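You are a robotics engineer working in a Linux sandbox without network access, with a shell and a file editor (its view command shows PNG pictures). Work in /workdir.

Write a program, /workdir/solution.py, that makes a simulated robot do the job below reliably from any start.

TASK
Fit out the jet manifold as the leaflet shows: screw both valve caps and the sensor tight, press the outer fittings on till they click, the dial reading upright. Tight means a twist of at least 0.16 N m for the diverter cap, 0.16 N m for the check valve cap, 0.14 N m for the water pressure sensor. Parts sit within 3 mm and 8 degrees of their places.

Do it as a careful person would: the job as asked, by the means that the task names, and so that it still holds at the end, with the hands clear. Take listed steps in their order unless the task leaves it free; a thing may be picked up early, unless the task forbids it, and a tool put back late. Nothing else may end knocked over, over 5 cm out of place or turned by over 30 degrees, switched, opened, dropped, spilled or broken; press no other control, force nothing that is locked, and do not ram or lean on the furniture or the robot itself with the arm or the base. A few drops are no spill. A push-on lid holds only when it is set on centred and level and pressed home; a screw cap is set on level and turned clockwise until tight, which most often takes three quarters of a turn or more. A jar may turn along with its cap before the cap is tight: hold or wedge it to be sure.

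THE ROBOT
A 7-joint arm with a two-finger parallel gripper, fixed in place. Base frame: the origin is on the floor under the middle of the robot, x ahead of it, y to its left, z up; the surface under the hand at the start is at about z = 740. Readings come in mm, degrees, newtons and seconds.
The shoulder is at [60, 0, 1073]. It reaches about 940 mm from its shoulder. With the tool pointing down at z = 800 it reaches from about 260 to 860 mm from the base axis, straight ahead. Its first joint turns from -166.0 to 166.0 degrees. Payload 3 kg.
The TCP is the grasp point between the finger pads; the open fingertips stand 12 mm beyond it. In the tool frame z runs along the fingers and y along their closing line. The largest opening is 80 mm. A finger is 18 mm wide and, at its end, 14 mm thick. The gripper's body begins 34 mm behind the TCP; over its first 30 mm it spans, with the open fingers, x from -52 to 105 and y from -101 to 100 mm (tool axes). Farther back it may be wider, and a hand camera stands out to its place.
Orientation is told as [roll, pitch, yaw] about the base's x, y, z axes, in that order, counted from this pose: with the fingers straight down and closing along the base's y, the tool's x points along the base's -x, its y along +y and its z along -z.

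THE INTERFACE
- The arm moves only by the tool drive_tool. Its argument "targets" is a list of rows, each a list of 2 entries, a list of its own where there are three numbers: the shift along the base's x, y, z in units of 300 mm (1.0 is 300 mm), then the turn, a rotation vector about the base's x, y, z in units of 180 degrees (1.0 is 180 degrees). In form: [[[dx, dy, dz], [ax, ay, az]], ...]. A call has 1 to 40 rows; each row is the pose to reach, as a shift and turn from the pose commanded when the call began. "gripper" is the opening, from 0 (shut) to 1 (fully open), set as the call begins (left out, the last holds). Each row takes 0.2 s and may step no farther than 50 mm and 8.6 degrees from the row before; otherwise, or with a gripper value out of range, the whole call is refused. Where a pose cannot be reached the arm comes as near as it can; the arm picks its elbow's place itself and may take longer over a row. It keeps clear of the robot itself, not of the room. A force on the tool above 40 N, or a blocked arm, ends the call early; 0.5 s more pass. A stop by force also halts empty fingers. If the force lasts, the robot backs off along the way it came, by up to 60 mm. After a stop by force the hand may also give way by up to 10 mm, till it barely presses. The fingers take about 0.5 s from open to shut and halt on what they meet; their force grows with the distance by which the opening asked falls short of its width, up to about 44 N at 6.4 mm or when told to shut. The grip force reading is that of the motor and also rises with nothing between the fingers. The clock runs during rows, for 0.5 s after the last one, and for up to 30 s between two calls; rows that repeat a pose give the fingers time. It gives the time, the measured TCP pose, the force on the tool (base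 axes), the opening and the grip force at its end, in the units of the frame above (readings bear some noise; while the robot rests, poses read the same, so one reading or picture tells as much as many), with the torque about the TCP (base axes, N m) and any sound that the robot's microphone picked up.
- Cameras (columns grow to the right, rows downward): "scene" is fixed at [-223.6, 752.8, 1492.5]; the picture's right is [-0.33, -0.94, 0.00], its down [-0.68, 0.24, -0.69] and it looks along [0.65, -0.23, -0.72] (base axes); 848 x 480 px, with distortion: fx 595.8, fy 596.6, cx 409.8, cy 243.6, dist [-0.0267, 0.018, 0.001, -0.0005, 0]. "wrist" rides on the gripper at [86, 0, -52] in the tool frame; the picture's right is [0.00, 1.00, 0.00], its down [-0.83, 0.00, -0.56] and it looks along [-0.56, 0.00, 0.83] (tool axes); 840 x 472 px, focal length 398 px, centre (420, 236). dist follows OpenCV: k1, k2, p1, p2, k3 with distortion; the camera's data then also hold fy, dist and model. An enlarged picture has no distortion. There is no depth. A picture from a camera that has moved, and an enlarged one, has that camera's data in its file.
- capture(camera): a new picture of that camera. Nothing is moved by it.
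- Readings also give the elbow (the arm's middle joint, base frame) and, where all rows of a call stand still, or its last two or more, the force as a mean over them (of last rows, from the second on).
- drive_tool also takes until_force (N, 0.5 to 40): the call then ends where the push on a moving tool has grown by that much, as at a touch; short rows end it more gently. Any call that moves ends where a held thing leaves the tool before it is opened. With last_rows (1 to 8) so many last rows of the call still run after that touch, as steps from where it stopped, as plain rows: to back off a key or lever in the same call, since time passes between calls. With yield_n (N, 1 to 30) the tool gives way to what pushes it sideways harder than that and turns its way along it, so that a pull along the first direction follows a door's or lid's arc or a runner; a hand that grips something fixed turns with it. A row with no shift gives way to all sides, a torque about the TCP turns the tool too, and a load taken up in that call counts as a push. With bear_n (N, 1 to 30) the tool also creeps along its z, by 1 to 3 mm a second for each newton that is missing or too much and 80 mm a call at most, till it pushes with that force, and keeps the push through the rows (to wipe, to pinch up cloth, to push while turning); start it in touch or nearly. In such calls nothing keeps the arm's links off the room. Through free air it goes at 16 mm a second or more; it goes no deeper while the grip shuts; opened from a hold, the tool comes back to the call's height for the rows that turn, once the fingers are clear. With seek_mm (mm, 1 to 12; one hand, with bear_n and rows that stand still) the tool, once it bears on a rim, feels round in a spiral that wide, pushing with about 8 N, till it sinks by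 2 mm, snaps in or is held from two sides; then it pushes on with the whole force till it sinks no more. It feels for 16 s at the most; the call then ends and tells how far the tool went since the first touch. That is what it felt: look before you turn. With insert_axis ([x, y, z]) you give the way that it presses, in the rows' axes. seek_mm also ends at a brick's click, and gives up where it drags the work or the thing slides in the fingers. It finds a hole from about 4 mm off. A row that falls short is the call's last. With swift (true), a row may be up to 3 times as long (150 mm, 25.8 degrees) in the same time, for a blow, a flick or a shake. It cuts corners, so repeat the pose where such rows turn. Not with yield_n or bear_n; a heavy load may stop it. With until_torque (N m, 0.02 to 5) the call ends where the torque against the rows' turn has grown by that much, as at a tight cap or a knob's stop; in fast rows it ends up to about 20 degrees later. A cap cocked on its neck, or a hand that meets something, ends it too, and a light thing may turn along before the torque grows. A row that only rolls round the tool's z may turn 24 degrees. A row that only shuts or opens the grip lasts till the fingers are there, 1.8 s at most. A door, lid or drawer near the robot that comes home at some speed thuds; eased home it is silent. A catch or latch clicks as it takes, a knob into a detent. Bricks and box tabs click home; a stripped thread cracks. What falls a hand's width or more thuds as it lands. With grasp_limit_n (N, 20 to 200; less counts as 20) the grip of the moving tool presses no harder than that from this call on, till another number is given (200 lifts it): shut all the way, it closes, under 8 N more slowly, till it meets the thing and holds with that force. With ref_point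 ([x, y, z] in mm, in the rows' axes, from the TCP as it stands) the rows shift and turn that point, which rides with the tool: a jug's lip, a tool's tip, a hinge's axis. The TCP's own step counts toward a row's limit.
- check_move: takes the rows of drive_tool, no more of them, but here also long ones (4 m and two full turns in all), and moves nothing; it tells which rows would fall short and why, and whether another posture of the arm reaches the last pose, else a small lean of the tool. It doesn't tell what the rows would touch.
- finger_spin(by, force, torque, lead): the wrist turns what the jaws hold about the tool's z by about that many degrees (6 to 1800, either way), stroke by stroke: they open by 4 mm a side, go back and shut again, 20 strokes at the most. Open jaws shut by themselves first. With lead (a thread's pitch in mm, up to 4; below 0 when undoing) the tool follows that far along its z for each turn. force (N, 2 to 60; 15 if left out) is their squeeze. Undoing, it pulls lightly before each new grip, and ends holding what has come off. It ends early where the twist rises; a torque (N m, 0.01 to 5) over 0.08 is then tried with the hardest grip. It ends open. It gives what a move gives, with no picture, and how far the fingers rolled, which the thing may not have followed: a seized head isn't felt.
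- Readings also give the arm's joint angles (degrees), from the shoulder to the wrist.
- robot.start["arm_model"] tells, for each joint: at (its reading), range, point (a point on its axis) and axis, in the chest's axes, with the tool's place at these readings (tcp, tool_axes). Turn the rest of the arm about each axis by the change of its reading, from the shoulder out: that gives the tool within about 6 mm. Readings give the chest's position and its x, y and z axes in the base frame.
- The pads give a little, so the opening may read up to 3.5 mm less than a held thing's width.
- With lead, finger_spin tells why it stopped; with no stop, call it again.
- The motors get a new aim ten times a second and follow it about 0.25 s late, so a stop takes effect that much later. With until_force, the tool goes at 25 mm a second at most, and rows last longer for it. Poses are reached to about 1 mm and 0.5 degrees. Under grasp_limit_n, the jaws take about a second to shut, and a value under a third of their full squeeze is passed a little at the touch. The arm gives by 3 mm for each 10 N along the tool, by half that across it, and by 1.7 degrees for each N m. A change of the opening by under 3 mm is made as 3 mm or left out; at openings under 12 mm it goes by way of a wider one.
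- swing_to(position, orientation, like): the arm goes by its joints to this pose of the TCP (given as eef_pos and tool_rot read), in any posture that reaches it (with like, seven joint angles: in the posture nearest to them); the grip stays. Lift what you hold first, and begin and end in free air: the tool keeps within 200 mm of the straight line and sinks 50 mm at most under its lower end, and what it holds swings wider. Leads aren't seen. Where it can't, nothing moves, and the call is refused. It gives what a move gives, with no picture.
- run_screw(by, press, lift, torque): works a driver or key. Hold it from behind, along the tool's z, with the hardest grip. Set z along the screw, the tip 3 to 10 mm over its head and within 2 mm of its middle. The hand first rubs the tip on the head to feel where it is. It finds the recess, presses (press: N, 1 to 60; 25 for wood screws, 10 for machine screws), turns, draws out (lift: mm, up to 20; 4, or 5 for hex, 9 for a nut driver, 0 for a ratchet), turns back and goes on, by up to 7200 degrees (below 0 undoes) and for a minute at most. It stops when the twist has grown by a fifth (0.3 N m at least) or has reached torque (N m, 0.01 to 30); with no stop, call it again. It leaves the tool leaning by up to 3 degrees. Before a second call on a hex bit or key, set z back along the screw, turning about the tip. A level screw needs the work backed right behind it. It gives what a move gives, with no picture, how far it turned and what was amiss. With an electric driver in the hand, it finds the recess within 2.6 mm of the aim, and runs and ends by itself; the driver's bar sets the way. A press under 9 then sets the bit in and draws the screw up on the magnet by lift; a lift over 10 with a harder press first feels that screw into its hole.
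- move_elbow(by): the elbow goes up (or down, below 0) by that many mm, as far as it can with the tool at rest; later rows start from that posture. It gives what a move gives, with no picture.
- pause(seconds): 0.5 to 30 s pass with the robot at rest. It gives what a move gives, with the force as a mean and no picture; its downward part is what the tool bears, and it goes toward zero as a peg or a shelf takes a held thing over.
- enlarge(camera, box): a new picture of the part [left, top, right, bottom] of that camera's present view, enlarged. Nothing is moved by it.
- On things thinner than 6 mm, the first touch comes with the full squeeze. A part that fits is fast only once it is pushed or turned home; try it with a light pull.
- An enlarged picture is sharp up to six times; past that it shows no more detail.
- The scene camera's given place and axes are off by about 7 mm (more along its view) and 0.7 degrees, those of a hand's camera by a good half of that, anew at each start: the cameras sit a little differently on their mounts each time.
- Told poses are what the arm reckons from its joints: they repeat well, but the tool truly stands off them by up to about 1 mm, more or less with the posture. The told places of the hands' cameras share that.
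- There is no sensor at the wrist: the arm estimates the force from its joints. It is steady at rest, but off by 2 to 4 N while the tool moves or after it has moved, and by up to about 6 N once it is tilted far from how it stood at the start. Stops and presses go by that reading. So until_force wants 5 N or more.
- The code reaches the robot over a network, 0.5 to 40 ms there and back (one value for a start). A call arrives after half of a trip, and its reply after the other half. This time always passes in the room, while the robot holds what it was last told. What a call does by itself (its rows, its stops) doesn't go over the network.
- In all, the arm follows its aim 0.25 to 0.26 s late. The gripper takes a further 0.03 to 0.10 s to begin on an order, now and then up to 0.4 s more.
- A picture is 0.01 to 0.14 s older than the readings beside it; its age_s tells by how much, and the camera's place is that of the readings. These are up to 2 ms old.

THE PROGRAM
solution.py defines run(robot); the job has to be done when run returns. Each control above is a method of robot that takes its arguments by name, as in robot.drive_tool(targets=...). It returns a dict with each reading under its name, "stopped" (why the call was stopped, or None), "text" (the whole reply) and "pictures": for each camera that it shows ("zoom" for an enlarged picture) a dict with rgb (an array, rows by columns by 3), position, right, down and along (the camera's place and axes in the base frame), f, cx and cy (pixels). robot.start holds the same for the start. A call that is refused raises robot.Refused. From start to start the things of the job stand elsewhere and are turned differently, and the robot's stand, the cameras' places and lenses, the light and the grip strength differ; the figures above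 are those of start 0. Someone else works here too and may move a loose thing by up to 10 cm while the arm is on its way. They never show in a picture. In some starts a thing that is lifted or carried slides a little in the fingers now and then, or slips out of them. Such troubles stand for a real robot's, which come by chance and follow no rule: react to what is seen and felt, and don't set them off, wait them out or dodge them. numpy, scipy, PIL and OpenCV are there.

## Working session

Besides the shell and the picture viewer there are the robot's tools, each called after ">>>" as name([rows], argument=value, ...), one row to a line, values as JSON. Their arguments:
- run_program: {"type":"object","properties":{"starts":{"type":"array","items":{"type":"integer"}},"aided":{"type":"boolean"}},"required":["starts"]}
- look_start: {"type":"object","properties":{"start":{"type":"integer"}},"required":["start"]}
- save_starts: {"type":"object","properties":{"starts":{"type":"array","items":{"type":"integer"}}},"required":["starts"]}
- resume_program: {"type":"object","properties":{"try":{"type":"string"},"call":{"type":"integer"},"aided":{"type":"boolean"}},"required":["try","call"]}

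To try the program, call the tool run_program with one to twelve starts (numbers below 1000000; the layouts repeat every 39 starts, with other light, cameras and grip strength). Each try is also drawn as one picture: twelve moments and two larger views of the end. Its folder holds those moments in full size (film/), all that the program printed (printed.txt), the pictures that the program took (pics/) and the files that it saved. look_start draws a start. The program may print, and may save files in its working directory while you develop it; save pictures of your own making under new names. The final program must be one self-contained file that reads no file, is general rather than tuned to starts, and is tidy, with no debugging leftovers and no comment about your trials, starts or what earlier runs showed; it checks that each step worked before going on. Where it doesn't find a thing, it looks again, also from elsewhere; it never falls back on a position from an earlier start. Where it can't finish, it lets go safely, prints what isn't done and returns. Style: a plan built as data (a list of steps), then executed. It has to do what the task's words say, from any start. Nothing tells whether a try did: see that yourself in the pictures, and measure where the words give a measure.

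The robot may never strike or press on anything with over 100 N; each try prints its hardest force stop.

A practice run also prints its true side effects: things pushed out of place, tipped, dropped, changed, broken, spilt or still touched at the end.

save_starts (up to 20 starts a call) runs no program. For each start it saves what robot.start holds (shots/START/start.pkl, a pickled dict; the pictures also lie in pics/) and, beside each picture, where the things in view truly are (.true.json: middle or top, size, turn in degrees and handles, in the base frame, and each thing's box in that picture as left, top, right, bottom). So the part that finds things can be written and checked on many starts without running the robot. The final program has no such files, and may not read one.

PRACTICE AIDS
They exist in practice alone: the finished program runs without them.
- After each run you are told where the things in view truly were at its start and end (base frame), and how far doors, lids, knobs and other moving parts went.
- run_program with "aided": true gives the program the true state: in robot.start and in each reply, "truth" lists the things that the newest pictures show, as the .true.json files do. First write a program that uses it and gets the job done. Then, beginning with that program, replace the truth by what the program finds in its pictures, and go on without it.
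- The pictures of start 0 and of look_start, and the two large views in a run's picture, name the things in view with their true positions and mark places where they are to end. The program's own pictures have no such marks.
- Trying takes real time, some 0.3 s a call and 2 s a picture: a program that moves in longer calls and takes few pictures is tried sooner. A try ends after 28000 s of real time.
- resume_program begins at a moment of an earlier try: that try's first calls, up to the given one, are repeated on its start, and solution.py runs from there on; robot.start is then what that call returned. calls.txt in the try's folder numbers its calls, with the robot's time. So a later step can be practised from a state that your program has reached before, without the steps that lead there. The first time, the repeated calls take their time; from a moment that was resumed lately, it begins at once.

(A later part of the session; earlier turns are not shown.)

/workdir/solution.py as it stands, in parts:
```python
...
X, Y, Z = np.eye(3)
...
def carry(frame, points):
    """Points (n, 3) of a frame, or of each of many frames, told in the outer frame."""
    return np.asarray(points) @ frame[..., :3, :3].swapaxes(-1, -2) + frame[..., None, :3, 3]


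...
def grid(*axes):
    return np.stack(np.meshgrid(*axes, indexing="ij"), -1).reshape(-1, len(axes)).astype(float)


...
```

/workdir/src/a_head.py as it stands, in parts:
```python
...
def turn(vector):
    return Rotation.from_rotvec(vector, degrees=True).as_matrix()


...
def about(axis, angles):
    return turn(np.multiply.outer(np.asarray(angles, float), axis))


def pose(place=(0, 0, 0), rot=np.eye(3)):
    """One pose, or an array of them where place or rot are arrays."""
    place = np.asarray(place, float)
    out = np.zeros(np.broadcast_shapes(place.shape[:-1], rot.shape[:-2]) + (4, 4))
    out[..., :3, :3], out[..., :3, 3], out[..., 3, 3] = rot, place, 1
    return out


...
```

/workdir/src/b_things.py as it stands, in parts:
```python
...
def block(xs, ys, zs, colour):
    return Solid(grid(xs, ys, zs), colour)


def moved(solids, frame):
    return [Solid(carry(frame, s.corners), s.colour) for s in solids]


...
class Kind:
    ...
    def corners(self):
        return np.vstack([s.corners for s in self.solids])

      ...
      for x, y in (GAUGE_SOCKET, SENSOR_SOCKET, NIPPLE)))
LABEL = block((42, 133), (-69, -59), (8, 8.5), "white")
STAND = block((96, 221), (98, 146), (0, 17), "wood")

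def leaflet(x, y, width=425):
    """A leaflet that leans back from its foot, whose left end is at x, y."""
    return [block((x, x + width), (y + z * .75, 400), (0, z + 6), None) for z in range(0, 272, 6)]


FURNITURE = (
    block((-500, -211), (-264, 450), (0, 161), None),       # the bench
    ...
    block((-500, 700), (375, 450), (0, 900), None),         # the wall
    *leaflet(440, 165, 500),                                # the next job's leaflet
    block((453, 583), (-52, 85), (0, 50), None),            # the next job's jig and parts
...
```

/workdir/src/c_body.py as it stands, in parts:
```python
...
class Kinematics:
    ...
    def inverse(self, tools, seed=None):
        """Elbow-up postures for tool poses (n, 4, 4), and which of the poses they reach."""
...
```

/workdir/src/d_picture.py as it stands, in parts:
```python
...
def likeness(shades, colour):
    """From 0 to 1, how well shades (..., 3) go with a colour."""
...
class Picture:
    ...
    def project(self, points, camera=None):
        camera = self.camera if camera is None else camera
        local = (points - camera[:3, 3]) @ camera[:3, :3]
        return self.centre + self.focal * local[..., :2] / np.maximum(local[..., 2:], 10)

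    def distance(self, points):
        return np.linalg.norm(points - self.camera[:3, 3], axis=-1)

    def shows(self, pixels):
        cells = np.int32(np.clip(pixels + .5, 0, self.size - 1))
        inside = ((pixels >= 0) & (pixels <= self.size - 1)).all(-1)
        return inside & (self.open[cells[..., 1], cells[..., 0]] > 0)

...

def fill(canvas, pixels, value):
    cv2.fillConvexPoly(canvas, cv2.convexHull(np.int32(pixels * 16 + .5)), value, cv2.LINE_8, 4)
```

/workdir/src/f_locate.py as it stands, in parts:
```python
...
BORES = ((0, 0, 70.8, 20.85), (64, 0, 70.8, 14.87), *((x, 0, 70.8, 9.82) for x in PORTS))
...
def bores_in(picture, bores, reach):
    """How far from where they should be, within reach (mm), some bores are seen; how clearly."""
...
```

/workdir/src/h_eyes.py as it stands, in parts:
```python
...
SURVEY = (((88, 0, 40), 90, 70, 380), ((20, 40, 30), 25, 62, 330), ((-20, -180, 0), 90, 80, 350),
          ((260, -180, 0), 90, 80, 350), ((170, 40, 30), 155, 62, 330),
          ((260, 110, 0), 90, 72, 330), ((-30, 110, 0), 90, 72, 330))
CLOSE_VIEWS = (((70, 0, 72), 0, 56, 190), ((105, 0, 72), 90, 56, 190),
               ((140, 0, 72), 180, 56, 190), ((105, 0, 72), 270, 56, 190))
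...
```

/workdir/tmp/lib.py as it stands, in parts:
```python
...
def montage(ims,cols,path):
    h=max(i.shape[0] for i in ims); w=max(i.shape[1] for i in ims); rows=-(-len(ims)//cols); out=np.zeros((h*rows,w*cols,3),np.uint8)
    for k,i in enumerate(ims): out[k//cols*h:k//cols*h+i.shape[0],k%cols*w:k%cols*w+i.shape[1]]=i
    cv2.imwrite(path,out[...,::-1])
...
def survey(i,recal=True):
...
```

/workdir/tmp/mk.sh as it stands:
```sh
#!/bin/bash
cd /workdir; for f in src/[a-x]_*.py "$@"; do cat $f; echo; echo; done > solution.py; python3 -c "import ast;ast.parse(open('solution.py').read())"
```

```bash
cd /workdir; cat > tmp/q.py <<'E'
exec(open('tmp/lib.py').read())
for i in map(int,sys.argv[1:]):
  P,d=survey(i); seen=[]
  for k,p in enumerate(P):
    for j,b in enumerate(BORES):
        s,c=bores_in(p,[b],2)
        if c>.05: seen.append((k,j,p.project(np.array(b[:3]))+s))
  for use in ([],[10],[11],[10,11],[10,11,12,13],list(range(14,26)),list(range(10,26))):
    def res(x):
        v=np.zeros(26); v[:10]=x[:10]; v[use]=x[10:]
        M=d['frame']@pose(v[6:9],about(Z,v[9])); m=d['mount']@pose(v[:3],turn(v[3:6])); out=[]
        for k,j,q in seen:
            p=P[k]; C=inverse(M)@p.told@m; l=(np.array(BORES[j][:3])+[v[14+j],0,v[20+j]]-C[:3,3])@C[:3,:3]; n=l[:2]/l[2]
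            out.append(p.centre+v[12:14]+p.focal*(1+v[10]/100)*n*(1+v[11]/100*(n@n))-q)
        return np.r_[np.ravel(out),v[8]*2,v[14:]*.5]
    f=least_squares(res,np.zeros(10+len(use)),x_scale='jac'); print(i,len(use),f.fun[:-13].std().round(2),f.x.round(1))
E
python3 tmp/q.py 0 5 11 20
```

```text
0 0 0.5 [ 0.   0.2 -0.2  0.  -0.   0.   0.  -0.   0.1 -0. ]
0 1 0.46 [ 0.2 -0.  -2.4 -0.  -0.   0.   0.   0.1  0.  -0.   1. ]
0 1 0.47 [ 0.1  0.4 -0.7  0.1 -0.  -0.   0.1 -0.   0.2  0.   0.5]
0 2 0.45 [ 0.2  0.2 -2.3  0.  -0.1 -0.   0.1  0.   0.1 -0.   0.8  0.3]
0 4 0.43 [ 0.4  0.2 -2.2  0.1  0.  -0.   0.1  0.   0.1  0.   0.8  0.3  1.2 -0.4]
0 12 0.47 [ 0.1  0.4 -0.6  0.  -0.   0.   0.  -0.   0.1 -0.  -0.  -0.2  0.1  0.1 -0.1  0.   0.2  0.2  0.2  0.3  0.4  0.6]
0 16 0.4 [ 0.5  0.3 -3.3 -0.1 -0.  -0.   0.1  0.   0.1 -0.   1.1  0.2  0.8  1.1 -0.2 -0.2  0.1  0.2  0.   0.1  0.1  0.1  0.2  0.2  0.3  0.4]
5 0 0.38 [-0.   0.1 -0.1  0.   0.   0.  -0.   0.   0.  -0. ]
5 1 0.37 [-0.   0.  -0.6  0.   0.   0.  -0.   0.   0.  -0.   0.2]
5 1 0.35 [ 0.   0.2 -0.5  0.1  0.   0.  -0.   0.   0.  -0.   0.4]
5 2 0.35 [ 0.   0.2 -0.5  0.1  0.   0.  -0.   0.   0.  -0.   0.   0.4]
5 4 0.34 [ 0.2  0.2 -0.1  0.2  0.1 -0.  -0.  -0.  -0.  -0.  -0.1  0.5  1.  -0.9]
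5 12 0.36 [ 0.   0.1 -0.3  0.   0.   0.  -0.   0.   0.1 -0.  -0.1 -0.1 -0.   0.   0.   0.1 -0.   0.1  0.1  0.2  0.4  0.2]
5 16 0.31 [ 0.2  0.2 -1.4 -0.1  0.1 -0.  -0.   0.   0.  -0.   0.3  0.4  0.8  0.7 -0.2 -0.1 -0.   0.   0.1  0.3 -0.1 -0.   0.1  0.1  0.2  0.1]
11 0 0.51 [ 0.1  0.2 -0.   0.  -0.  -0.  -0.  -0.   0.1 -0. ]
11 1 0.51 [ 0.1  0.2  0.   0.  -0.  -0.  -0.  -0.   0.1 -0.  -0. ]
11 1 0.51 [ 0.1  0.3 -0.3  0.1 -0.  -0.  -0.  -0.   0.1  0.   0.3]
11 2 0.51 [ 0.1  0.4  0.1  0.1 -0.  -0.  -0.  -0.   0.1  0.  -0.2  0.3]
11 4 0.49 [ 0.4  0.3  0.3  0.2  0.1 -0.  -0.  -0.   0.1  0.  -0.3  0.4  1.1 -1.3]
11 12 0.48 [ 0.1  0.3 -0.6  0.  -0.  -0.  -0.  -0.   0.1  0.  -0.2 -0.2 -0.   0.   0.1  0.3  0.4  0.3  0.2  0.3  0.3  0.2]
11 16 0.45 [ 0.4  0.4 -2.1 -0.2  0.1 -0.   0.  -0.1  0.1  0.   0.4  0.2  1.1  1.7 -0.4 -0.3 -0.   0.   0.2  0.5  0.5  0.2  0.2  0.2  0.2  0.2]
20 0 0.51 [-0.1 -0.1  0.2 -0.   0.   0.   0.  -0.1 -0.2  0. ]
20 1 0.5 [-0.1 -0.2 -0.6 -0.   0.   0.   0.  -0.  -0.3  0.   0.4]
20 1 0.5 [-0.1  0.  -0.1  0.   0.  -0.   0.  -0.1 -0.2  0.   0.3]
20 2 0.49 [-0.  -0.1 -0.5  0.   0.  -0.   0.  -0.1 -0.2  0.   0.2  0.3]
20 4 0.47 [ 0.3 -0.1 -0.9 -0.1  0.1 -0.   0.  -0.1 -0.3  0.   0.4  0.2  1.4  0.7]
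20 12 0.5 [-0.1 -0.3  0.5 -0.   0.   0.   0.  -0.1 -0.1  0.   0.1 -0.1  0.  -0.   0.  -0.  -0.5 -0.3 -0.3 -0.3 -0.3 -0.4]
20 16 0.46 [ 0.3 -0.3 -1.1 -0.2  0.1 -0.   0.  -0.1 -0.2  0.   0.6  0.1  1.6  1.1 -0.  -0.1 -0.  -0.   0.1  0.1 -0.5 -0.3 -0.4 -0.4 -0.5 -0.5]
```

>>> run_program(starts=[1,3,9,16,25,28,35,8,24,38], aided=true)

```text
start 1: the program ran to its end; ended at 41 s after 33 calls; force stops 0; side effects: none; picture: runs/018_start1/film.png
truly, at the start (base frame, mm): diverter gate middle [619.0, 343.0, 778.0], turned -37.0 degrees; stem gland middle [563.0, 160.0, 751.0], turned -141.0 degrees; check valve poppet middle [509.0, 241.0, 763.0], turned 62.0 degrees; coil spring middle [787.0, 407.0, 759.0], turned 58.0 degrees; diverter cap middle [423.0, 37.0, 748.0], turned 48.0 degrees; valve handwheel middle [759.0, 342.0, 752.0], turned -74.0 degrees; check valve cap middle [774.0, 264.0, 755.0], turned -28.0 degrees; hose barb middle [615.0, -70.0, 751.0], turned 82.0 degrees; hose barb middle [642.0, -14.0, 751.0], turned -103.0 degrees; hose barb middle [544.0, 374.0, 751.0], turned 42.0 degrees; blanking stopper middle [509.0, 82.0, 752.0], turned -77.0 degrees; pressure gauge middle [773.0, -43.0, 760.0], turned -54.0 degrees; water pressure sensor middle [685.0, -120.0, 755.0], turned 39.0 degrees; drain cap middle [562.0, 26.0, 750.0], turned -114.0 degrees; small capacitor middle [545.0, -197.0, 772.0], turned -90.0 degrees; capacitor boot middle [535.0, -260.0, 751.0], turned -90.0 degrees
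truly, at the end (base frame, mm): diverter gate middle [619.0, 343.0, 778.0], turned -37.0 degrees; stem gland middle [563.0, 160.0, 751.0], turned -141.0 degrees; check valve poppet middle [509.0, 241.0, 763.0], turned 62.0 degrees; coil spring middle [787.0, 407.0, 759.0], turned 58.0 degrees; diverter cap middle [423.0, 37.0, 748.0], turned 48.0 degrees; valve handwheel middle [759.0, 342.0, 752.0], turned -74.0 degrees; check valve cap middle [774.0, 264.0, 755.0], turned -28.0 degrees; hose barb middle [615.0, -70.0, 751.0], turned 82.0 degrees; hose barb middle [642.0, -14.0, 751.0], turned -103.0 degrees; hose barb middle [544.0, 374.0, 751.0], turned 42.0 degrees; blanking stopper middle [509.0, 82.0, 752.0], turned -77.0 degrees; pressure gauge middle [773.0, -43.0, 760.0], turned -54.0 degrees; water pressure sensor middle [685.0, -120.0, 755.0], turned 39.0 degrees; drain cap middle [562.0, 26.0, 750.0], turned -114.0 degrees; gauge stand middle [787.0, 78.0, 748.0], turned -90.0 degrees; manifold leaflet middle [944.0, 152.0, 873.0], turned -91.0 degrees
0.34 [666.3 234.7 740.1] -90.03 0.56

start 3: the program ran to its end; ended at 40 s after 33 calls; force stops 0; side effects: none; picture: runs/018_start3/film.png
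truly, at the start (base frame, mm): diverter gate middle [281.0, 751.0, 778.0], turned -35.0 degrees; stem gland middle [416.0, 746.0, 751.0], turned -39.0 degrees; check valve poppet middle [303.0, 836.0, 763.0], turned -48.0 degrees; coil spring middle [128.0, 696.0, 759.0], turned 66.0 degrees; diverter cap middle [525.0, 471.0, 748.0], turned -154.0 degrees; valve handwheel middle [314.0, 549.0, 752.0], turned -101.0 degrees; check valve cap middle [195.0, 680.0, 755.0], turned 119.0 degrees; hose barb middle [84.0, 546.0, 751.0], turned 144.0 degrees; hose barb middle [270.0, 430.0, 751.0], turned -108.0 degrees; hose barb middle [383.0, 402.0, 751.0], turned -92.0 degrees; blanking stopper middle [617.0, 408.0, 752.0], turned -42.0 degrees; pressure gauge middle [233.0, 604.0, 760.0], turned -62.0 degrees; water pressure sensor middle [528.0, 342.0, 755.0], turned 121.0 degrees; drain cap middle [565.0, 538.0, 750.0], turned 96.0 degrees
truly, at the end (base frame, mm): diverter gate middle [281.0, 751.0, 778.0], turned -35.0 degrees; stem gland middle [416.0, 746.0, 751.0], turned -39.0 degrees; check valve poppet middle [303.0, 836.0, 763.0], turned -48.0 degrees; coil spring middle [128.0, 696.0, 759.0], turned 66.0 degrees; diverter cap middle [525.0, 471.0, 748.0], turned -154.0 degrees; valve handwheel middle [314.0, 549.0, 752.0], turned -101.0 degrees; check valve cap middle [195.0, 680.0, 755.0], turned 119.0 degrees; hose barb middle [84.0, 546.0, 751.0], turned 144.0 degrees; hose barb middle [270.0, 430.0, 751.0], turned -108.0 degrees; hose barb middle [383.0, 402.0, 751.0], turned -92.0 degrees; blanking stopper middle [617.0, 408.0, 752.0], turned -42.0 degrees; pressure gauge middle [233.0, 604.0, 760.0], turned -62.0 degrees; water pressure sensor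 middle [528.0, 342.0, 755.0], turned 121.0 degrees; drain cap middle [565.0, 538.0, 750.0], turned 96.0 degrees; gauge stand middle [537.0, 647.0, 748.0], turned -45.0 degrees; manifold leaflet middle [584.0, 821.0, 873.0], turned -45.0 degrees
0.4 [338.7 672.7 740.1] -45.0 0.6

start 9: the program ran to its end; ended at 40 s after 33 calls; force stops 0; side effects: none; picture: runs/018_start9/film.png
truly, at the start (base frame, mm): diverter gate middle [666.0, -291.0, 778.0], turned 40.0 degrees; stem gland middle [726.0, -340.0, 751.0], turned -43.0 degrees; check valve poppet middle [585.0, -268.0, 763.0], turned 105.0 degrees; coil spring middle [655.0, -454.0, 759.0], turned -151.0 degrees; diverter cap middle [310.0, -543.0, 748.0], turned -166.0 degrees; valve handwheel middle [494.0, -244.0, 752.0], turned -25.0 degrees; check valve cap middle [387.0, -300.0, 755.0], turned 2.0 degrees; hose barb middle [331.0, -445.0, 751.0], turned 38.0 degrees; hose barb middle [519.0, -170.0, 751.0], turned 17.0 degrees; hose barb middle [303.0, -337.0, 751.0], turned 0.0 degrees; blanking stopper middle [415.0, -402.0, 752.0], turned 111.0 degrees; pressure gauge middle [277.0, -402.0, 760.0], turned 43.0 degrees; water pressure sensor middle [540.0, -322.0, 763.0], turned 154.0 degrees; drain cap middle [383.0, -203.0, 750.0], turned 41.0 degrees
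truly, at the end (base frame, mm): diverter gate middle [666.0, -291.0, 778.0], turned 40.0 degrees; stem gland middle [726.0, -340.0, 751.0], turned -43.0 degrees; check valve poppet middle [585.0, -268.0, 763.0], turned 105.0 degrees; coil spring middle [655.0, -454.0, 759.0], turned -151.0 degrees; diverter cap middle [310.0, -543.0, 748.0], turned -166.0 degrees; valve handwheel middle [494.0, -244.0, 752.0], turned -25.0 degrees; check valve cap middle [387.0, -300.0, 755.0], turned 2.0 degrees; hose barb middle [331.0, -445.0, 751.0], turned 38.0 degrees; hose barb middle [519.0, -170.0, 751.0], turned 17.0 degrees; hose barb middle [303.0, -337.0, 751.0], turned 0.0 degrees; blanking stopper middle [415.0, -402.0, 752.0], turned 111.0 degrees; pressure gauge middle [277.0, -402.0, 760.0], turned 43.0 degrees; water pressure sensor middle [540.0, -322.0, 763.0], turned 154.0 degrees; drain cap middle [383.0, -203.0, 750.0], turned 41.0 degrees; gauge stand middle [541.0, -572.0, 748.0], turned -135.0 degrees; manifold leaflet middle [705.0, -619.0, 873.0], turned -135.0 degrees
0.39 [ 566.7 -373.6  739.9] -134.99 0.54

start 16: the program ran to its end; ended at 41 s after 33 calls; force stops 0; side effects: none; picture: runs/018_start16/film.png
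truly, at the start (base frame, mm): diverter gate middle [617.0, 204.0, 778.0], turned -132.0 degrees; stem gland middle [518.0, 53.0, 751.0], turned 76.0 degrees; check valve poppet middle [584.0, 12.0, 763.0], turned 4.0 degrees; coil spring middle [457.0, 87.0, 759.0], turned -144.0 degrees; diverter cap middle [657.0, -197.0, 748.0], turned -175.0 degrees; valve handwheel middle [840.0, 208.0, 752.0], turned -131.0 degrees; check valve cap middle [528.0, -213.0, 755.0], turned -2.0 degrees; hose barb middle [594.0, -106.0, 751.0], turned 113.0 degrees; hose barb middle [784.0, -190.0, 751.0], turned -165.0 degrees; hose barb middle [617.0, 87.0, 751.0], turned -151.0 degrees; blanking stopper middle [677.0, -289.0, 752.0], turned -104.0 degrees; pressure gauge middle [805.0, 67.0, 760.0], turned 131.0 degrees; water pressure sensor middle [783.0, -10.0, 763.0], turned -87.0 degrees; drain cap middle [622.0, -55.0, 750.0], turned 29.0 degrees; small capacitor middle [595.0, -347.0, 772.0], turned -90.0 degrees
truly, at the end (base frame, mm): diverter gate middle [617.0, 204.0, 778.0], turned -132.0 degrees; stem gland middle [518.0, 53.0, 751.0], turned 76.0 degrees; check valve poppet middle [584.0, 12.0, 763.0], turned 4.0 degrees; coil spring middle [457.0, 87.0, 759.0], turned -144.0 degrees; diverter cap middle [657.0, -197.0, 748.0], turned -175.0 degrees; valve handwheel middle [840.0, 208.0, 752.0], turned -131.0 degrees; check valve cap middle [528.0, -213.0, 755.0], turned -2.0 degrees; hose barb middle [594.0, -106.0, 751.0], turned 113.0 degrees; hose barb middle [784.0, -190.0, 751.0], turned -165.0 degrees; hose barb middle [617.0, 87.0, 751.0], turned -151.0 degrees; blanking stopper middle [677.0, -289.0, 752.0], turned -104.0 degrees; pressure gauge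 middle [805.0, 67.0, 760.0], turned 131.0 degrees; water pressure sensor middle [783.0, -10.0, 763.0], turned -87.0 degrees; drain cap middle [622.0, -55.0, 750.0], turned 29.0 degrees; gauge stand middle [837.0, -72.0, 748.0], turned -90.0 degrees; manifold leaflet middle [983.0, -33.0, 873.0], turned -90.0 degrees
0.33 [715.2  86.1 740. ] -90.01 0.5

start 25: the program ran to its end; ended at 42 s after 33 calls; force stops 0; side effects: none; picture: runs/018_start25/film.png
truly, at the start (base frame, mm): diverter gate middle [472.0, -30.0, 778.0], turned -147.0 degrees; stem gland middle [799.0, 168.0, 751.0], turned -177.0 degrees; check valve poppet middle [429.0, 234.0, 763.0], turned 54.0 degrees; coil spring middle [566.0, 137.0, 759.0], turned -17.0 degrees; diverter cap middle [751.0, -144.0, 748.0], turned -4.0 degrees; valve handwheel middle [640.0, 221.0, 752.0], turned -116.0 degrees; check valve cap middle [555.0, 226.0, 755.0], turned 145.0 degrees; hose barb middle [583.0, -30.0, 752.0], turned 7.0 degrees; hose barb middle [797.0, 79.0, 751.0], turned -162.0 degrees; hose barb middle [486.0, -162.0, 751.0], turned -145.0 degrees; blanking stopper middle [664.0, -117.0, 752.0], turned -140.0 degrees; pressure gauge middle [583.0, -86.0, 760.0], turned -86.0 degrees; water pressure sensor middle [534.0, 67.0, 755.0], turned -174.0 degrees; drain cap middle [768.0, -236.0, 750.0], turned -74.0 degrees; bench grinder switch middle [673.0, 630.0, 928.0], turned to -7.0 degrees (shut -7.0, open 7.0); bench grinder wheels middle [748.0, 630.0, 1025.0], turned to 0.0 degrees (shut 0.0, open 180.0)
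truly, at the end (base frame, mm): diverter gate middle [472.0, -30.0, 778.0], turned -147.0 degrees; stem gland middle [799.0, 168.0, 751.0], turned -177.0 degrees; check valve poppet middle [429.0, 234.0, 763.0], turned 54.0 degrees; coil spring middle [566.0, 137.0, 759.0], turned -17.0 degrees; diverter cap middle [751.0, -144.0, 748.0], turned -4.0 degrees; valve handwheel middle [640.0, 221.0, 752.0], turned -116.0 degrees; check valve cap middle [555.0, 226.0, 755.0], turned 145.0 degrees; hose barb middle [583.0, -30.0, 752.0], turned 7.0 degrees; hose barb middle [797.0, 79.0, 751.0], turned -162.0 degrees; hose barb middle [486.0, -162.0, 751.0], turned -145.0 degrees; blanking stopper middle [664.0, -117.0, 752.0], turned -140.0 degrees; pressure gauge middle [583.0, -86.0, 760.0], turned -86.0 degrees; water pressure sensor middle [534.0, 67.0, 755.0], turned -174.0 degrees; drain cap middle [768.0, -236.0, 750.0], turned -74.0 degrees; gauge stand middle [787.0, -22.0, 748.0], turned -90.0 degrees; manifold leaflet middle [944.0, 68.0, 873.0], turned -90.0 degrees
truly, parts that move: bench grinder switch turns from -7 (shut) to 7 (open) degrees: -7 at the start, -7 to -7 on the way, -7 at the end; bench grinder wheels turns from 0 (shut) to 180 (open) degrees: 0 at the start, 0 to 0 on the way, 0 at the end
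0.36 [665.3 135.9 740. ] -90.0 0.57

start 28: the program ran to its end; ended at 40 s after 33 calls; force stops 0; side effects: none; picture: runs/018_start28/film.png
truly, at the start (base frame, mm): diverter gate middle [302.0, 328.0, 778.0], turned 67.0 degrees; stem gland middle [523.0, 666.0, 751.0], turned 123.0 degrees; check valve poppet middle [441.0, 349.0, 763.0], turned -69.0 degrees; coil spring middle [446.0, 634.0, 759.0], turned 14.0 degrees; diverter cap middle [732.0, 271.0, 748.0], turned 142.0 degrees; valve handwheel middle [406.0, 455.0, 752.0], turned 61.0 degrees; check valve cap middle [499.0, 313.0, 755.0], turned 25.0 degrees; hose barb middle [629.0, 317.0, 751.0], turned 174.0 degrees; hose barb middle [304.0, 530.0, 751.0], turned 107.0 degrees; hose barb middle [374.0, 602.0, 751.0], turned -128.0 degrees; blanking stopper middle [233.0, 399.0, 752.0], turned -42.0 degrees; pressure gauge middle [599.0, 563.0, 761.0], turned 40.0 degrees; water pressure sensor middle [565.0, 603.0, 755.0], turned 69.0 degrees; drain cap middle [474.0, 157.0, 750.0], turned -131.0 degrees
truly, at the end (base frame, mm): diverter gate middle [302.0, 328.0, 778.0], turned 67.0 degrees; check valve poppet middle [441.0, 349.0, 763.0], turned -69.0 degrees; coil spring middle [446.0, 634.0, 759.0], turned 14.0 degrees; diverter cap middle [732.0, 271.0, 748.0], turned 142.0 degrees; valve handwheel middle [406.0, 455.0, 752.0], turned 61.0 degrees; check valve cap middle [499.0, 313.0, 755.0], turned 25.0 degrees; hose barb middle [629.0, 317.0, 751.0], turned 174.0 degrees; hose barb middle [304.0, 530.0, 751.0], turned 107.0 degrees; hose barb middle [374.0, 602.0, 751.0], turned -128.0 degrees; blanking stopper middle [233.0, 399.0, 752.0], turned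 -42.0 degrees; pressure gauge middle [599.0, 563.0, 761.0], turned 40.0 degrees; water pressure sensor middle [565.0, 603.0, 755.0], turned 69.0 degrees; drain cap middle [474.0, 157.0, 750.0], turned -131.0 degrees; gauge stand middle [678.0, 506.0, 748.0], turned -45.0 degrees; manifold leaflet middle [730.0, 675.0, 873.0], turned -45.0 degrees; small capacitor middle [701.0, 140.0, 772.0], turned -45.0 degrees
0.41 [480.6 531.8 740. ] -45.05 0.51

start 35: the program ran to its end; ended at 43 s after 33 calls; force stops 0; side effects: none; picture: runs/018_start35/film.png
truly, at the start (base frame, mm): diverter gate middle [615.0, 215.0, 778.0], turned -26.0 degrees; stem gland middle [440.0, 221.0, 751.0], turned 11.0 degrees; check valve poppet middle [430.0, -3.0, 763.0], turned -95.0 degrees; coil spring middle [729.0, 175.0, 759.0], turned -174.0 degrees; diverter cap middle [683.0, -259.0, 748.0], turned 79.0 degrees; valve handwheel middle [775.0, 30.0, 752.0], turned 96.0 degrees; check valve cap middle [549.0, -56.0, 755.0], turned 110.0 degrees; hose barb middle [693.0, 269.0, 751.0], turned -122.0 degrees; hose barb middle [488.0, -256.0, 751.0], turned 66.0 degrees; hose barb middle [765.0, 95.0, 751.0], turned -132.0 degrees; blanking stopper middle [609.0, -360.0, 752.0], turned 133.0 degrees; pressure gauge middle [790.0, 235.0, 760.0], turned 70.0 degrees; water pressure sensor middle [583.0, -201.0, 755.0], turned -170.0 degrees; drain cap middle [748.0, -185.0, 750.0], turned 154.0 degrees; bench grinder switch middle [673.0, 580.0, 928.0], turned to -7.0 degrees (shut -7.0, open 7.0)
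truly, at the end (base frame, mm): diverter gate middle [615.0, 215.0, 778.0], turned -26.0 degrees; stem gland middle [440.0, 221.0, 751.0], turned 11.0 degrees; check valve poppet middle [430.0, -3.0, 763.0], turned -95.0 degrees; coil spring middle [729.0, 175.0, 759.0], turned -174.0 degrees; diverter cap middle [683.0, -259.0, 748.0], turned 79.0 degrees; valve handwheel middle [775.0, 30.0, 752.0], turned 96.0 degrees; check valve cap middle [549.0, -56.0, 755.0], turned 110.0 degrees; hose barb middle [693.0, 269.0, 751.0], turned -122.0 degrees; hose barb middle [488.0, -256.0, 751.0], turned 66.0 degrees; hose barb middle [765.0, 95.0, 751.0], turned -132.0 degrees; blanking stopper middle [609.0, -360.0, 752.0], turned 133.0 degrees; water pressure sensor middle [583.0, -201.0, 755.0], turned -170.0 degrees; drain cap middle [748.0, -185.0, 750.0], turned 154.0 degrees; gauge stand middle [787.0, -72.0, 748.0], turned -90.0 degrees; manifold leaflet middle [944.0, 18.0, 873.0], turned -90.0 degrees; small capacitor middle [545.0, -347.0, 772.0], turned -90.0 degrees
truly, parts that move: bench grinder switch turns from -7 (shut) to 7 (open) degrees: -7 at the start, -7 to -7 on the way, -7 at the end
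0.37 [664.1  87.  739.4] -90.02 0.56

start 8: the program ran to its end; ended at 43 s after 33 calls; force stops 0; side effects: none; picture: runs/018_start8/film.png
truly, at the start (base frame, mm): diverter gate middle [383.0, 158.0, 778.0], turned -148.0 degrees; stem gland middle [654.0, 234.0, 751.0], turned 53.0 degrees; check valve poppet middle [527.0, 235.0, 763.0], turned 11.0 degrees; coil spring middle [783.0, 21.0, 759.0], turned 158.0 degrees; diverter cap middle [650.0, -181.0, 748.0], turned -134.0 degrees; valve handwheel middle [570.0, 13.0, 752.0], turned -80.0 degrees; check valve cap middle [558.0, 144.0, 755.0], turned -123.0 degrees; hose barb middle [433.0, 31.0, 751.0], turned 65.0 degrees; hose barb middle [448.0, -143.0, 751.0], turned 74.0 degrees; hose barb middle [539.0, -257.0, 751.0], turned -132.0 degrees; blanking stopper middle [421.0, -67.0, 752.0], turned 84.0 degrees; pressure gauge middle [803.0, 155.0, 760.0], turned -32.0 degrees; water pressure sensor middle [531.0, -99.0, 755.0], turned -149.0 degrees; drain cap middle [750.0, -291.0, 750.0], turned 112.0 degrees; small capacitor middle [545.0, -347.0, 772.0], turned -90.0 degrees
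truly, at the end (base frame, mm): diverter gate middle [383.0, 158.0, 778.0], turned -148.0 degrees; stem gland middle [654.0, 234.0, 751.0], turned 53.0 degrees; check valve poppet middle [527.0, 235.0, 763.0], turned 11.0 degrees; coil spring middle [783.0, 21.0, 759.0], turned 158.0 degrees; diverter cap middle [650.0, -181.0, 748.0], turned -134.0 degrees; valve handwheel middle [570.0, 13.0, 752.0], turned -80.0 degrees; check valve cap middle [558.0, 144.0, 755.0], turned -123.0 degrees; hose barb middle [433.0, 31.0, 751.0], turned 65.0 degrees; hose barb middle [448.0, -143.0, 751.0], turned 74.0 degrees; hose barb middle [539.0, -257.0, 751.0], turned -132.0 degrees; blanking stopper middle [421.0, -67.0, 752.0], turned 84.0 degrees; pressure gauge middle [803.0, 155.0, 760.0], turned -32.0 degrees; water pressure sensor middle [531.0, -99.0, 755.0], turned -149.0 degrees; drain cap middle [750.0, -291.0, 750.0], turned 112.0 degrees; gauge stand middle [787.0, -72.0, 748.0], turned -90.0 degrees; manifold leaflet middle [944.0, 18.0, 873.0], turned -90.0 degrees
0.4 [664.9  85.4 739.7] -90.05 0.69

start 24: the program ran to its end; ended at 42 s after 33 calls; force stops 0; side effects: none; picture: runs/018_start24/film.png
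truly, at the start (base frame, mm): diverter gate middle [739.0, 309.0, 778.0], turned -177.0 degrees; stem gland middle [539.0, 233.0, 751.0], turned -75.0 degrees; check valve poppet middle [441.0, 95.0, 763.0], turned 121.0 degrees; coil spring middle [425.0, 214.0, 759.0], turned 136.0 degrees; diverter cap middle [565.0, -109.0, 748.0], turned -100.0 degrees; valve handwheel middle [808.0, 325.0, 752.0], turned -166.0 degrees; check valve cap middle [545.0, 302.0, 755.0], turned 173.0 degrees; hose barb middle [416.0, -174.0, 751.0], turned -1.0 degrees; hose barb middle [348.0, 233.0, 751.0], turned -50.0 degrees; hose barb middle [524.0, 112.0, 751.0], turned 129.0 degrees; blanking stopper middle [750.0, 120.0, 752.0], turned -7.0 degrees; pressure gauge middle [612.0, -207.0, 760.0], turned -154.0 degrees; water pressure sensor middle [761.0, 231.0, 755.0], turned 56.0 degrees; drain cap middle [801.0, 130.0, 750.0], turned 153.0 degrees
truly, at the end (base frame, mm): diverter gate middle [739.0, 309.0, 778.0], turned -177.0 degrees; stem gland middle [539.0, 233.0, 751.0], turned -75.0 degrees; check valve poppet middle [441.0, 95.0, 763.0], turned 121.0 degrees; coil spring middle [425.0, 214.0, 759.0], turned 136.0 degrees; diverter cap middle [565.0, -109.0, 748.0], turned -100.0 degrees; valve handwheel middle [808.0, 325.0, 752.0], turned -166.0 degrees; check valve cap middle [545.0, 302.0, 755.0], turned 173.0 degrees; hose barb middle [416.0, -174.0, 751.0], turned -1.0 degrees; hose barb middle [348.0, 233.0, 751.0], turned -50.0 degrees; hose barb middle [524.0, 112.0, 751.0], turned 129.0 degrees; blanking stopper middle [750.0, 120.0, 752.0], turned -7.0 degrees; pressure gauge middle [612.0, -207.0, 760.0], turned -154.0 degrees; water pressure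 sensor middle [761.0, 231.0, 755.0], turned 56.0 degrees; drain cap middle [801.0, 130.0, 750.0], turned 153.0 degrees; gauge stand middle [787.0, 28.0, 748.0], turned -90.0 degrees; manifold leaflet middle [944.0, 118.0, 873.0], turned -90.0 degrees
0.42 [665.  186.2 740. ] -89.97 0.58

start 38: the program ran to its end; ended at 40 s after 33 calls; force stops 0; side effects: none; picture: runs/018_start38/film.png
truly, at the start (base frame, mm): diverter gate middle [617.0, 209.0, 778.0], turned 120.0 degrees; stem gland middle [552.0, 86.0, 751.0], turned -176.0 degrees; check valve poppet middle [577.0, 23.0, 763.0], turned 64.0 degrees; coil spring middle [750.0, 255.0, 759.0], turned 34.0 degrees; diverter cap middle [482.0, -71.0, 748.0], turned 3.0 degrees; valve handwheel middle [799.0, 200.0, 752.0], turned -83.0 degrees; check valve cap middle [467.0, 129.0, 755.0], turned 87.0 degrees; hose barb middle [730.0, 157.0, 751.0], turned 92.0 degrees; hose barb middle [417.0, -187.0, 751.0], turned 144.0 degrees; hose barb middle [758.0, -277.0, 751.0], turned -131.0 degrees; blanking stopper middle [643.0, -187.0, 752.0], turned -99.0 degrees; pressure gauge middle [820.0, 42.0, 760.0], turned -25.0 degrees; water pressure sensor middle [628.0, -60.0, 755.0], turned 145.0 degrees; drain cap middle [610.0, 84.0, 750.0], turned -166.0 degrees; gauge stand middle [837.0, -72.0, 748.0], turned -90.0 degrees
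truly, at the end (base frame, mm): diverter gate middle [617.0, 209.0, 778.0], turned 120.0 degrees; stem gland middle [552.0, 86.0, 751.0], turned -176.0 degrees; check valve poppet middle [577.0, 23.0, 763.0], turned 64.0 degrees; coil spring middle [750.0, 255.0, 759.0], turned 34.0 degrees; diverter cap middle [482.0, -71.0, 748.0], turned 3.0 degrees; valve handwheel middle [799.0, 200.0, 752.0], turned -83.0 degrees; check valve cap middle [467.0, 129.0, 755.0], turned 87.0 degrees; hose barb middle [730.0, 157.0, 751.0], turned 92.0 degrees; hose barb middle [417.0, -187.0, 751.0], turned 144.0 degrees; hose barb middle [758.0, -277.0, 751.0], turned -131.0 degrees; blanking stopper middle [643.0, -187.0, 752.0], turned -99.0 degrees; pressure gauge middle [820.0, 42.0, 760.0], turned -25.0 degrees; water pressure sensor middle [628.0, -60.0, 755.0], turned 145.0 degrees; drain cap middle [610.0, 84.0, 750.0], turned -166.0 degrees; gauge stand middle [837.0, -72.0, 748.0], turned -90.0 degrees; manifold leaflet middle [989.0, -12.0, 873.0], turned -87.0 degrees
0.4 [714.7  86.2 740. ] -89.94 0.49
```

```bash
cd /workdir
python3 - <<'E'
s=open('/workdir/src/d_picture.py').read()
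s=s.replace('''    def distance(self, points):''','''    def outline(self, corners):
        """Pixels that span a convex thing, as far as it lies before the camera."""
        depths = (corners - self.camera[:3, 3]) @ self.camera[:3, 2:3] - 11
        seen = depths[:, 0] > 0
        near, far = corners[seen, None], corners[~seen]
        cuts = near + (far - near) * depths[seen, None] / (depths[seen, None] - depths[~seen])
        return self.project(np.vstack([corners[seen], cuts.reshape(-1, 3)]))

    def distance(self, points):''')
s=s.replace('''def fill(canvas, pixels, value):
    cv2.fillConvexPoly(canvas, cv2.convexHull(np.int32(pixels * 16 + .5)), value, cv2.LINE_8, 4)''','''def fill(canvas, pixels, value):
    if len(pixels):
        hull = cv2.convexHull(np.int32(pixels * 16 + .5))
        cv2.fillConvexPoly(canvas, hull, value, cv2.LINE_8, 4)''')
open('/workdir/src/d_picture.py','w').write(s)
s=open('/workdir/src/b_things.py').read()
old=s[s.index("def leaflet("):s.index("FURNITURE = (")]
s=s.replace(old,'''def leaflet(x, y, heading=0, width=425):
    """A leaflet that leans back from its foot, whose middle is at x, y."""
    return moved([block((-width / 2, width / 2), (z * .75, 230), (0, z + 6), None)
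                  for z in range(0, 272, 6)], pose([x, y, 0], about(Z, heading)))


''').replace("*leaflet(440, 165, 500),    ","*leaflet(690, 160, 0, 500), ").replace('LABEL = block','TABLE = block((-190, 990), (-413, 375), (0, 0), "table")\nLABEL = block')
open('/workdir/src/b_things.py','w').write(s)
s=open('/workdir/src/f_locate.py').read()
s+='''

def sight_leaflet(pictures):
    """Where the leaflet's foot is and how it is turned, from the edges of its white margin."""
    rim = np.array([*((x, 0, 0) for x in range(-210, 211, 10)),
                    *((x, z * .75, z) for x in (-212.5, 212.5) for z in range(5, 100, 5))])
    outward = np.where(rim[:, 2:] > 0, np.sign(rim) * X, -Y)
    inward = np.where(rim[:, 2:] > 0, -outward, (0, .6, .8))
    greens = [likeness(picture.shades, "table") for picture in pictures]

    def contrast(guesses):
        frames = pose(guesses * (1, 1, 0), about(Z, guesses[:, 2]))
        total = 0
        for picture, green in zip(pictures, greens):
            pixels = [picture.project(carry(frames, rim + way * 4)) for way in (outward, inward)]
            outer, inner = (cv2.remap(green, np.float32(p), None, cv2.INTER_LINEAR) for p in pixels)
            total += ((outer - inner) * picture.shows(pixels[0]) * picture.shows(pixels[1])).mean(1)
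        return total / len(pictures)

    guesses = grid(range(0, 181, 6), range(145, 211, 4), np.arange(-6, 6.1, 1.5))
    near = guesses[contrast(guesses).argmax()] + grid(range(-6, 7), range(-5, 6), (-1, -.5, 0, .5, 1))
    scores = contrast(near)
    return near[scores > .95 * scores.max()].mean(0), scores.max()
'''
open('/workdir/src/f_locate.py','w').write(s)
E
cat > tmp/q.py <<'E'
exec(open('tmp/lib.py').read())
ims=[]; out={}
for i in (0,5,11,20,1,3,9,16,25,28,35,8,24,38):
    P,d=survey(i,False); t=time.time(); g,s=sight_leaflet([P[k] for k in (0,1,4,5,6)]); print(i,g.round(1),round(s,2),round(time.time()-t,1)); out[i]=g
    if i in (0,38,20):
      for k in (1,4):
        p=P[k]; im=p.rgb.copy(); F=pose(g*(1,1,0),about(Z,g[2])); q=p.project(carry(F,[(-212.5,150,200),(-212.5,0,0),(212.5,0,0),(212.5,150,200)])); cv2.polylines(im,[np.int32(q)],False,(255,0,255),1); ims.append(im)
pickle.dump(out,open('tmp/leaf.pkl','wb'))
montage(ims,2,'tmp/a.png')
E
python3 tmp/q.py
```

```text
0 [ 35.  183.6  -0.4] 0.61 0.3
5 [ 99.4 184.8  -0.3] 0.7 0.4
11 [104.5 188.4  -0.8] 0.7 0.3
20 [ 56.5 174.2   0.6] 0.63 0.4
1 [ 82.  184.4  -1. ] 0.66 0.3
3 [ 68.2 184.2   0. ] 0.67 0.4
9 [ 75.5 176.8  -0.3] 0.69 0.4
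16 [117.6 172.7  -0.3] 0.7 0.4
25 [ 68.7 184.   -0.1] 0.66 0.4
28 [ 75.9 183.9   0.2] 0.67 0.4
35 [ 67.6 184.2  -0.1] 0.62 0.4
8 [ 67.9 184.1  -0.2] 0.59 0.4
24 [ 68.4 184.3  -0. ] 0.65 0.4
38 [101.4 178.6   2.8] 0.7 0.4
```

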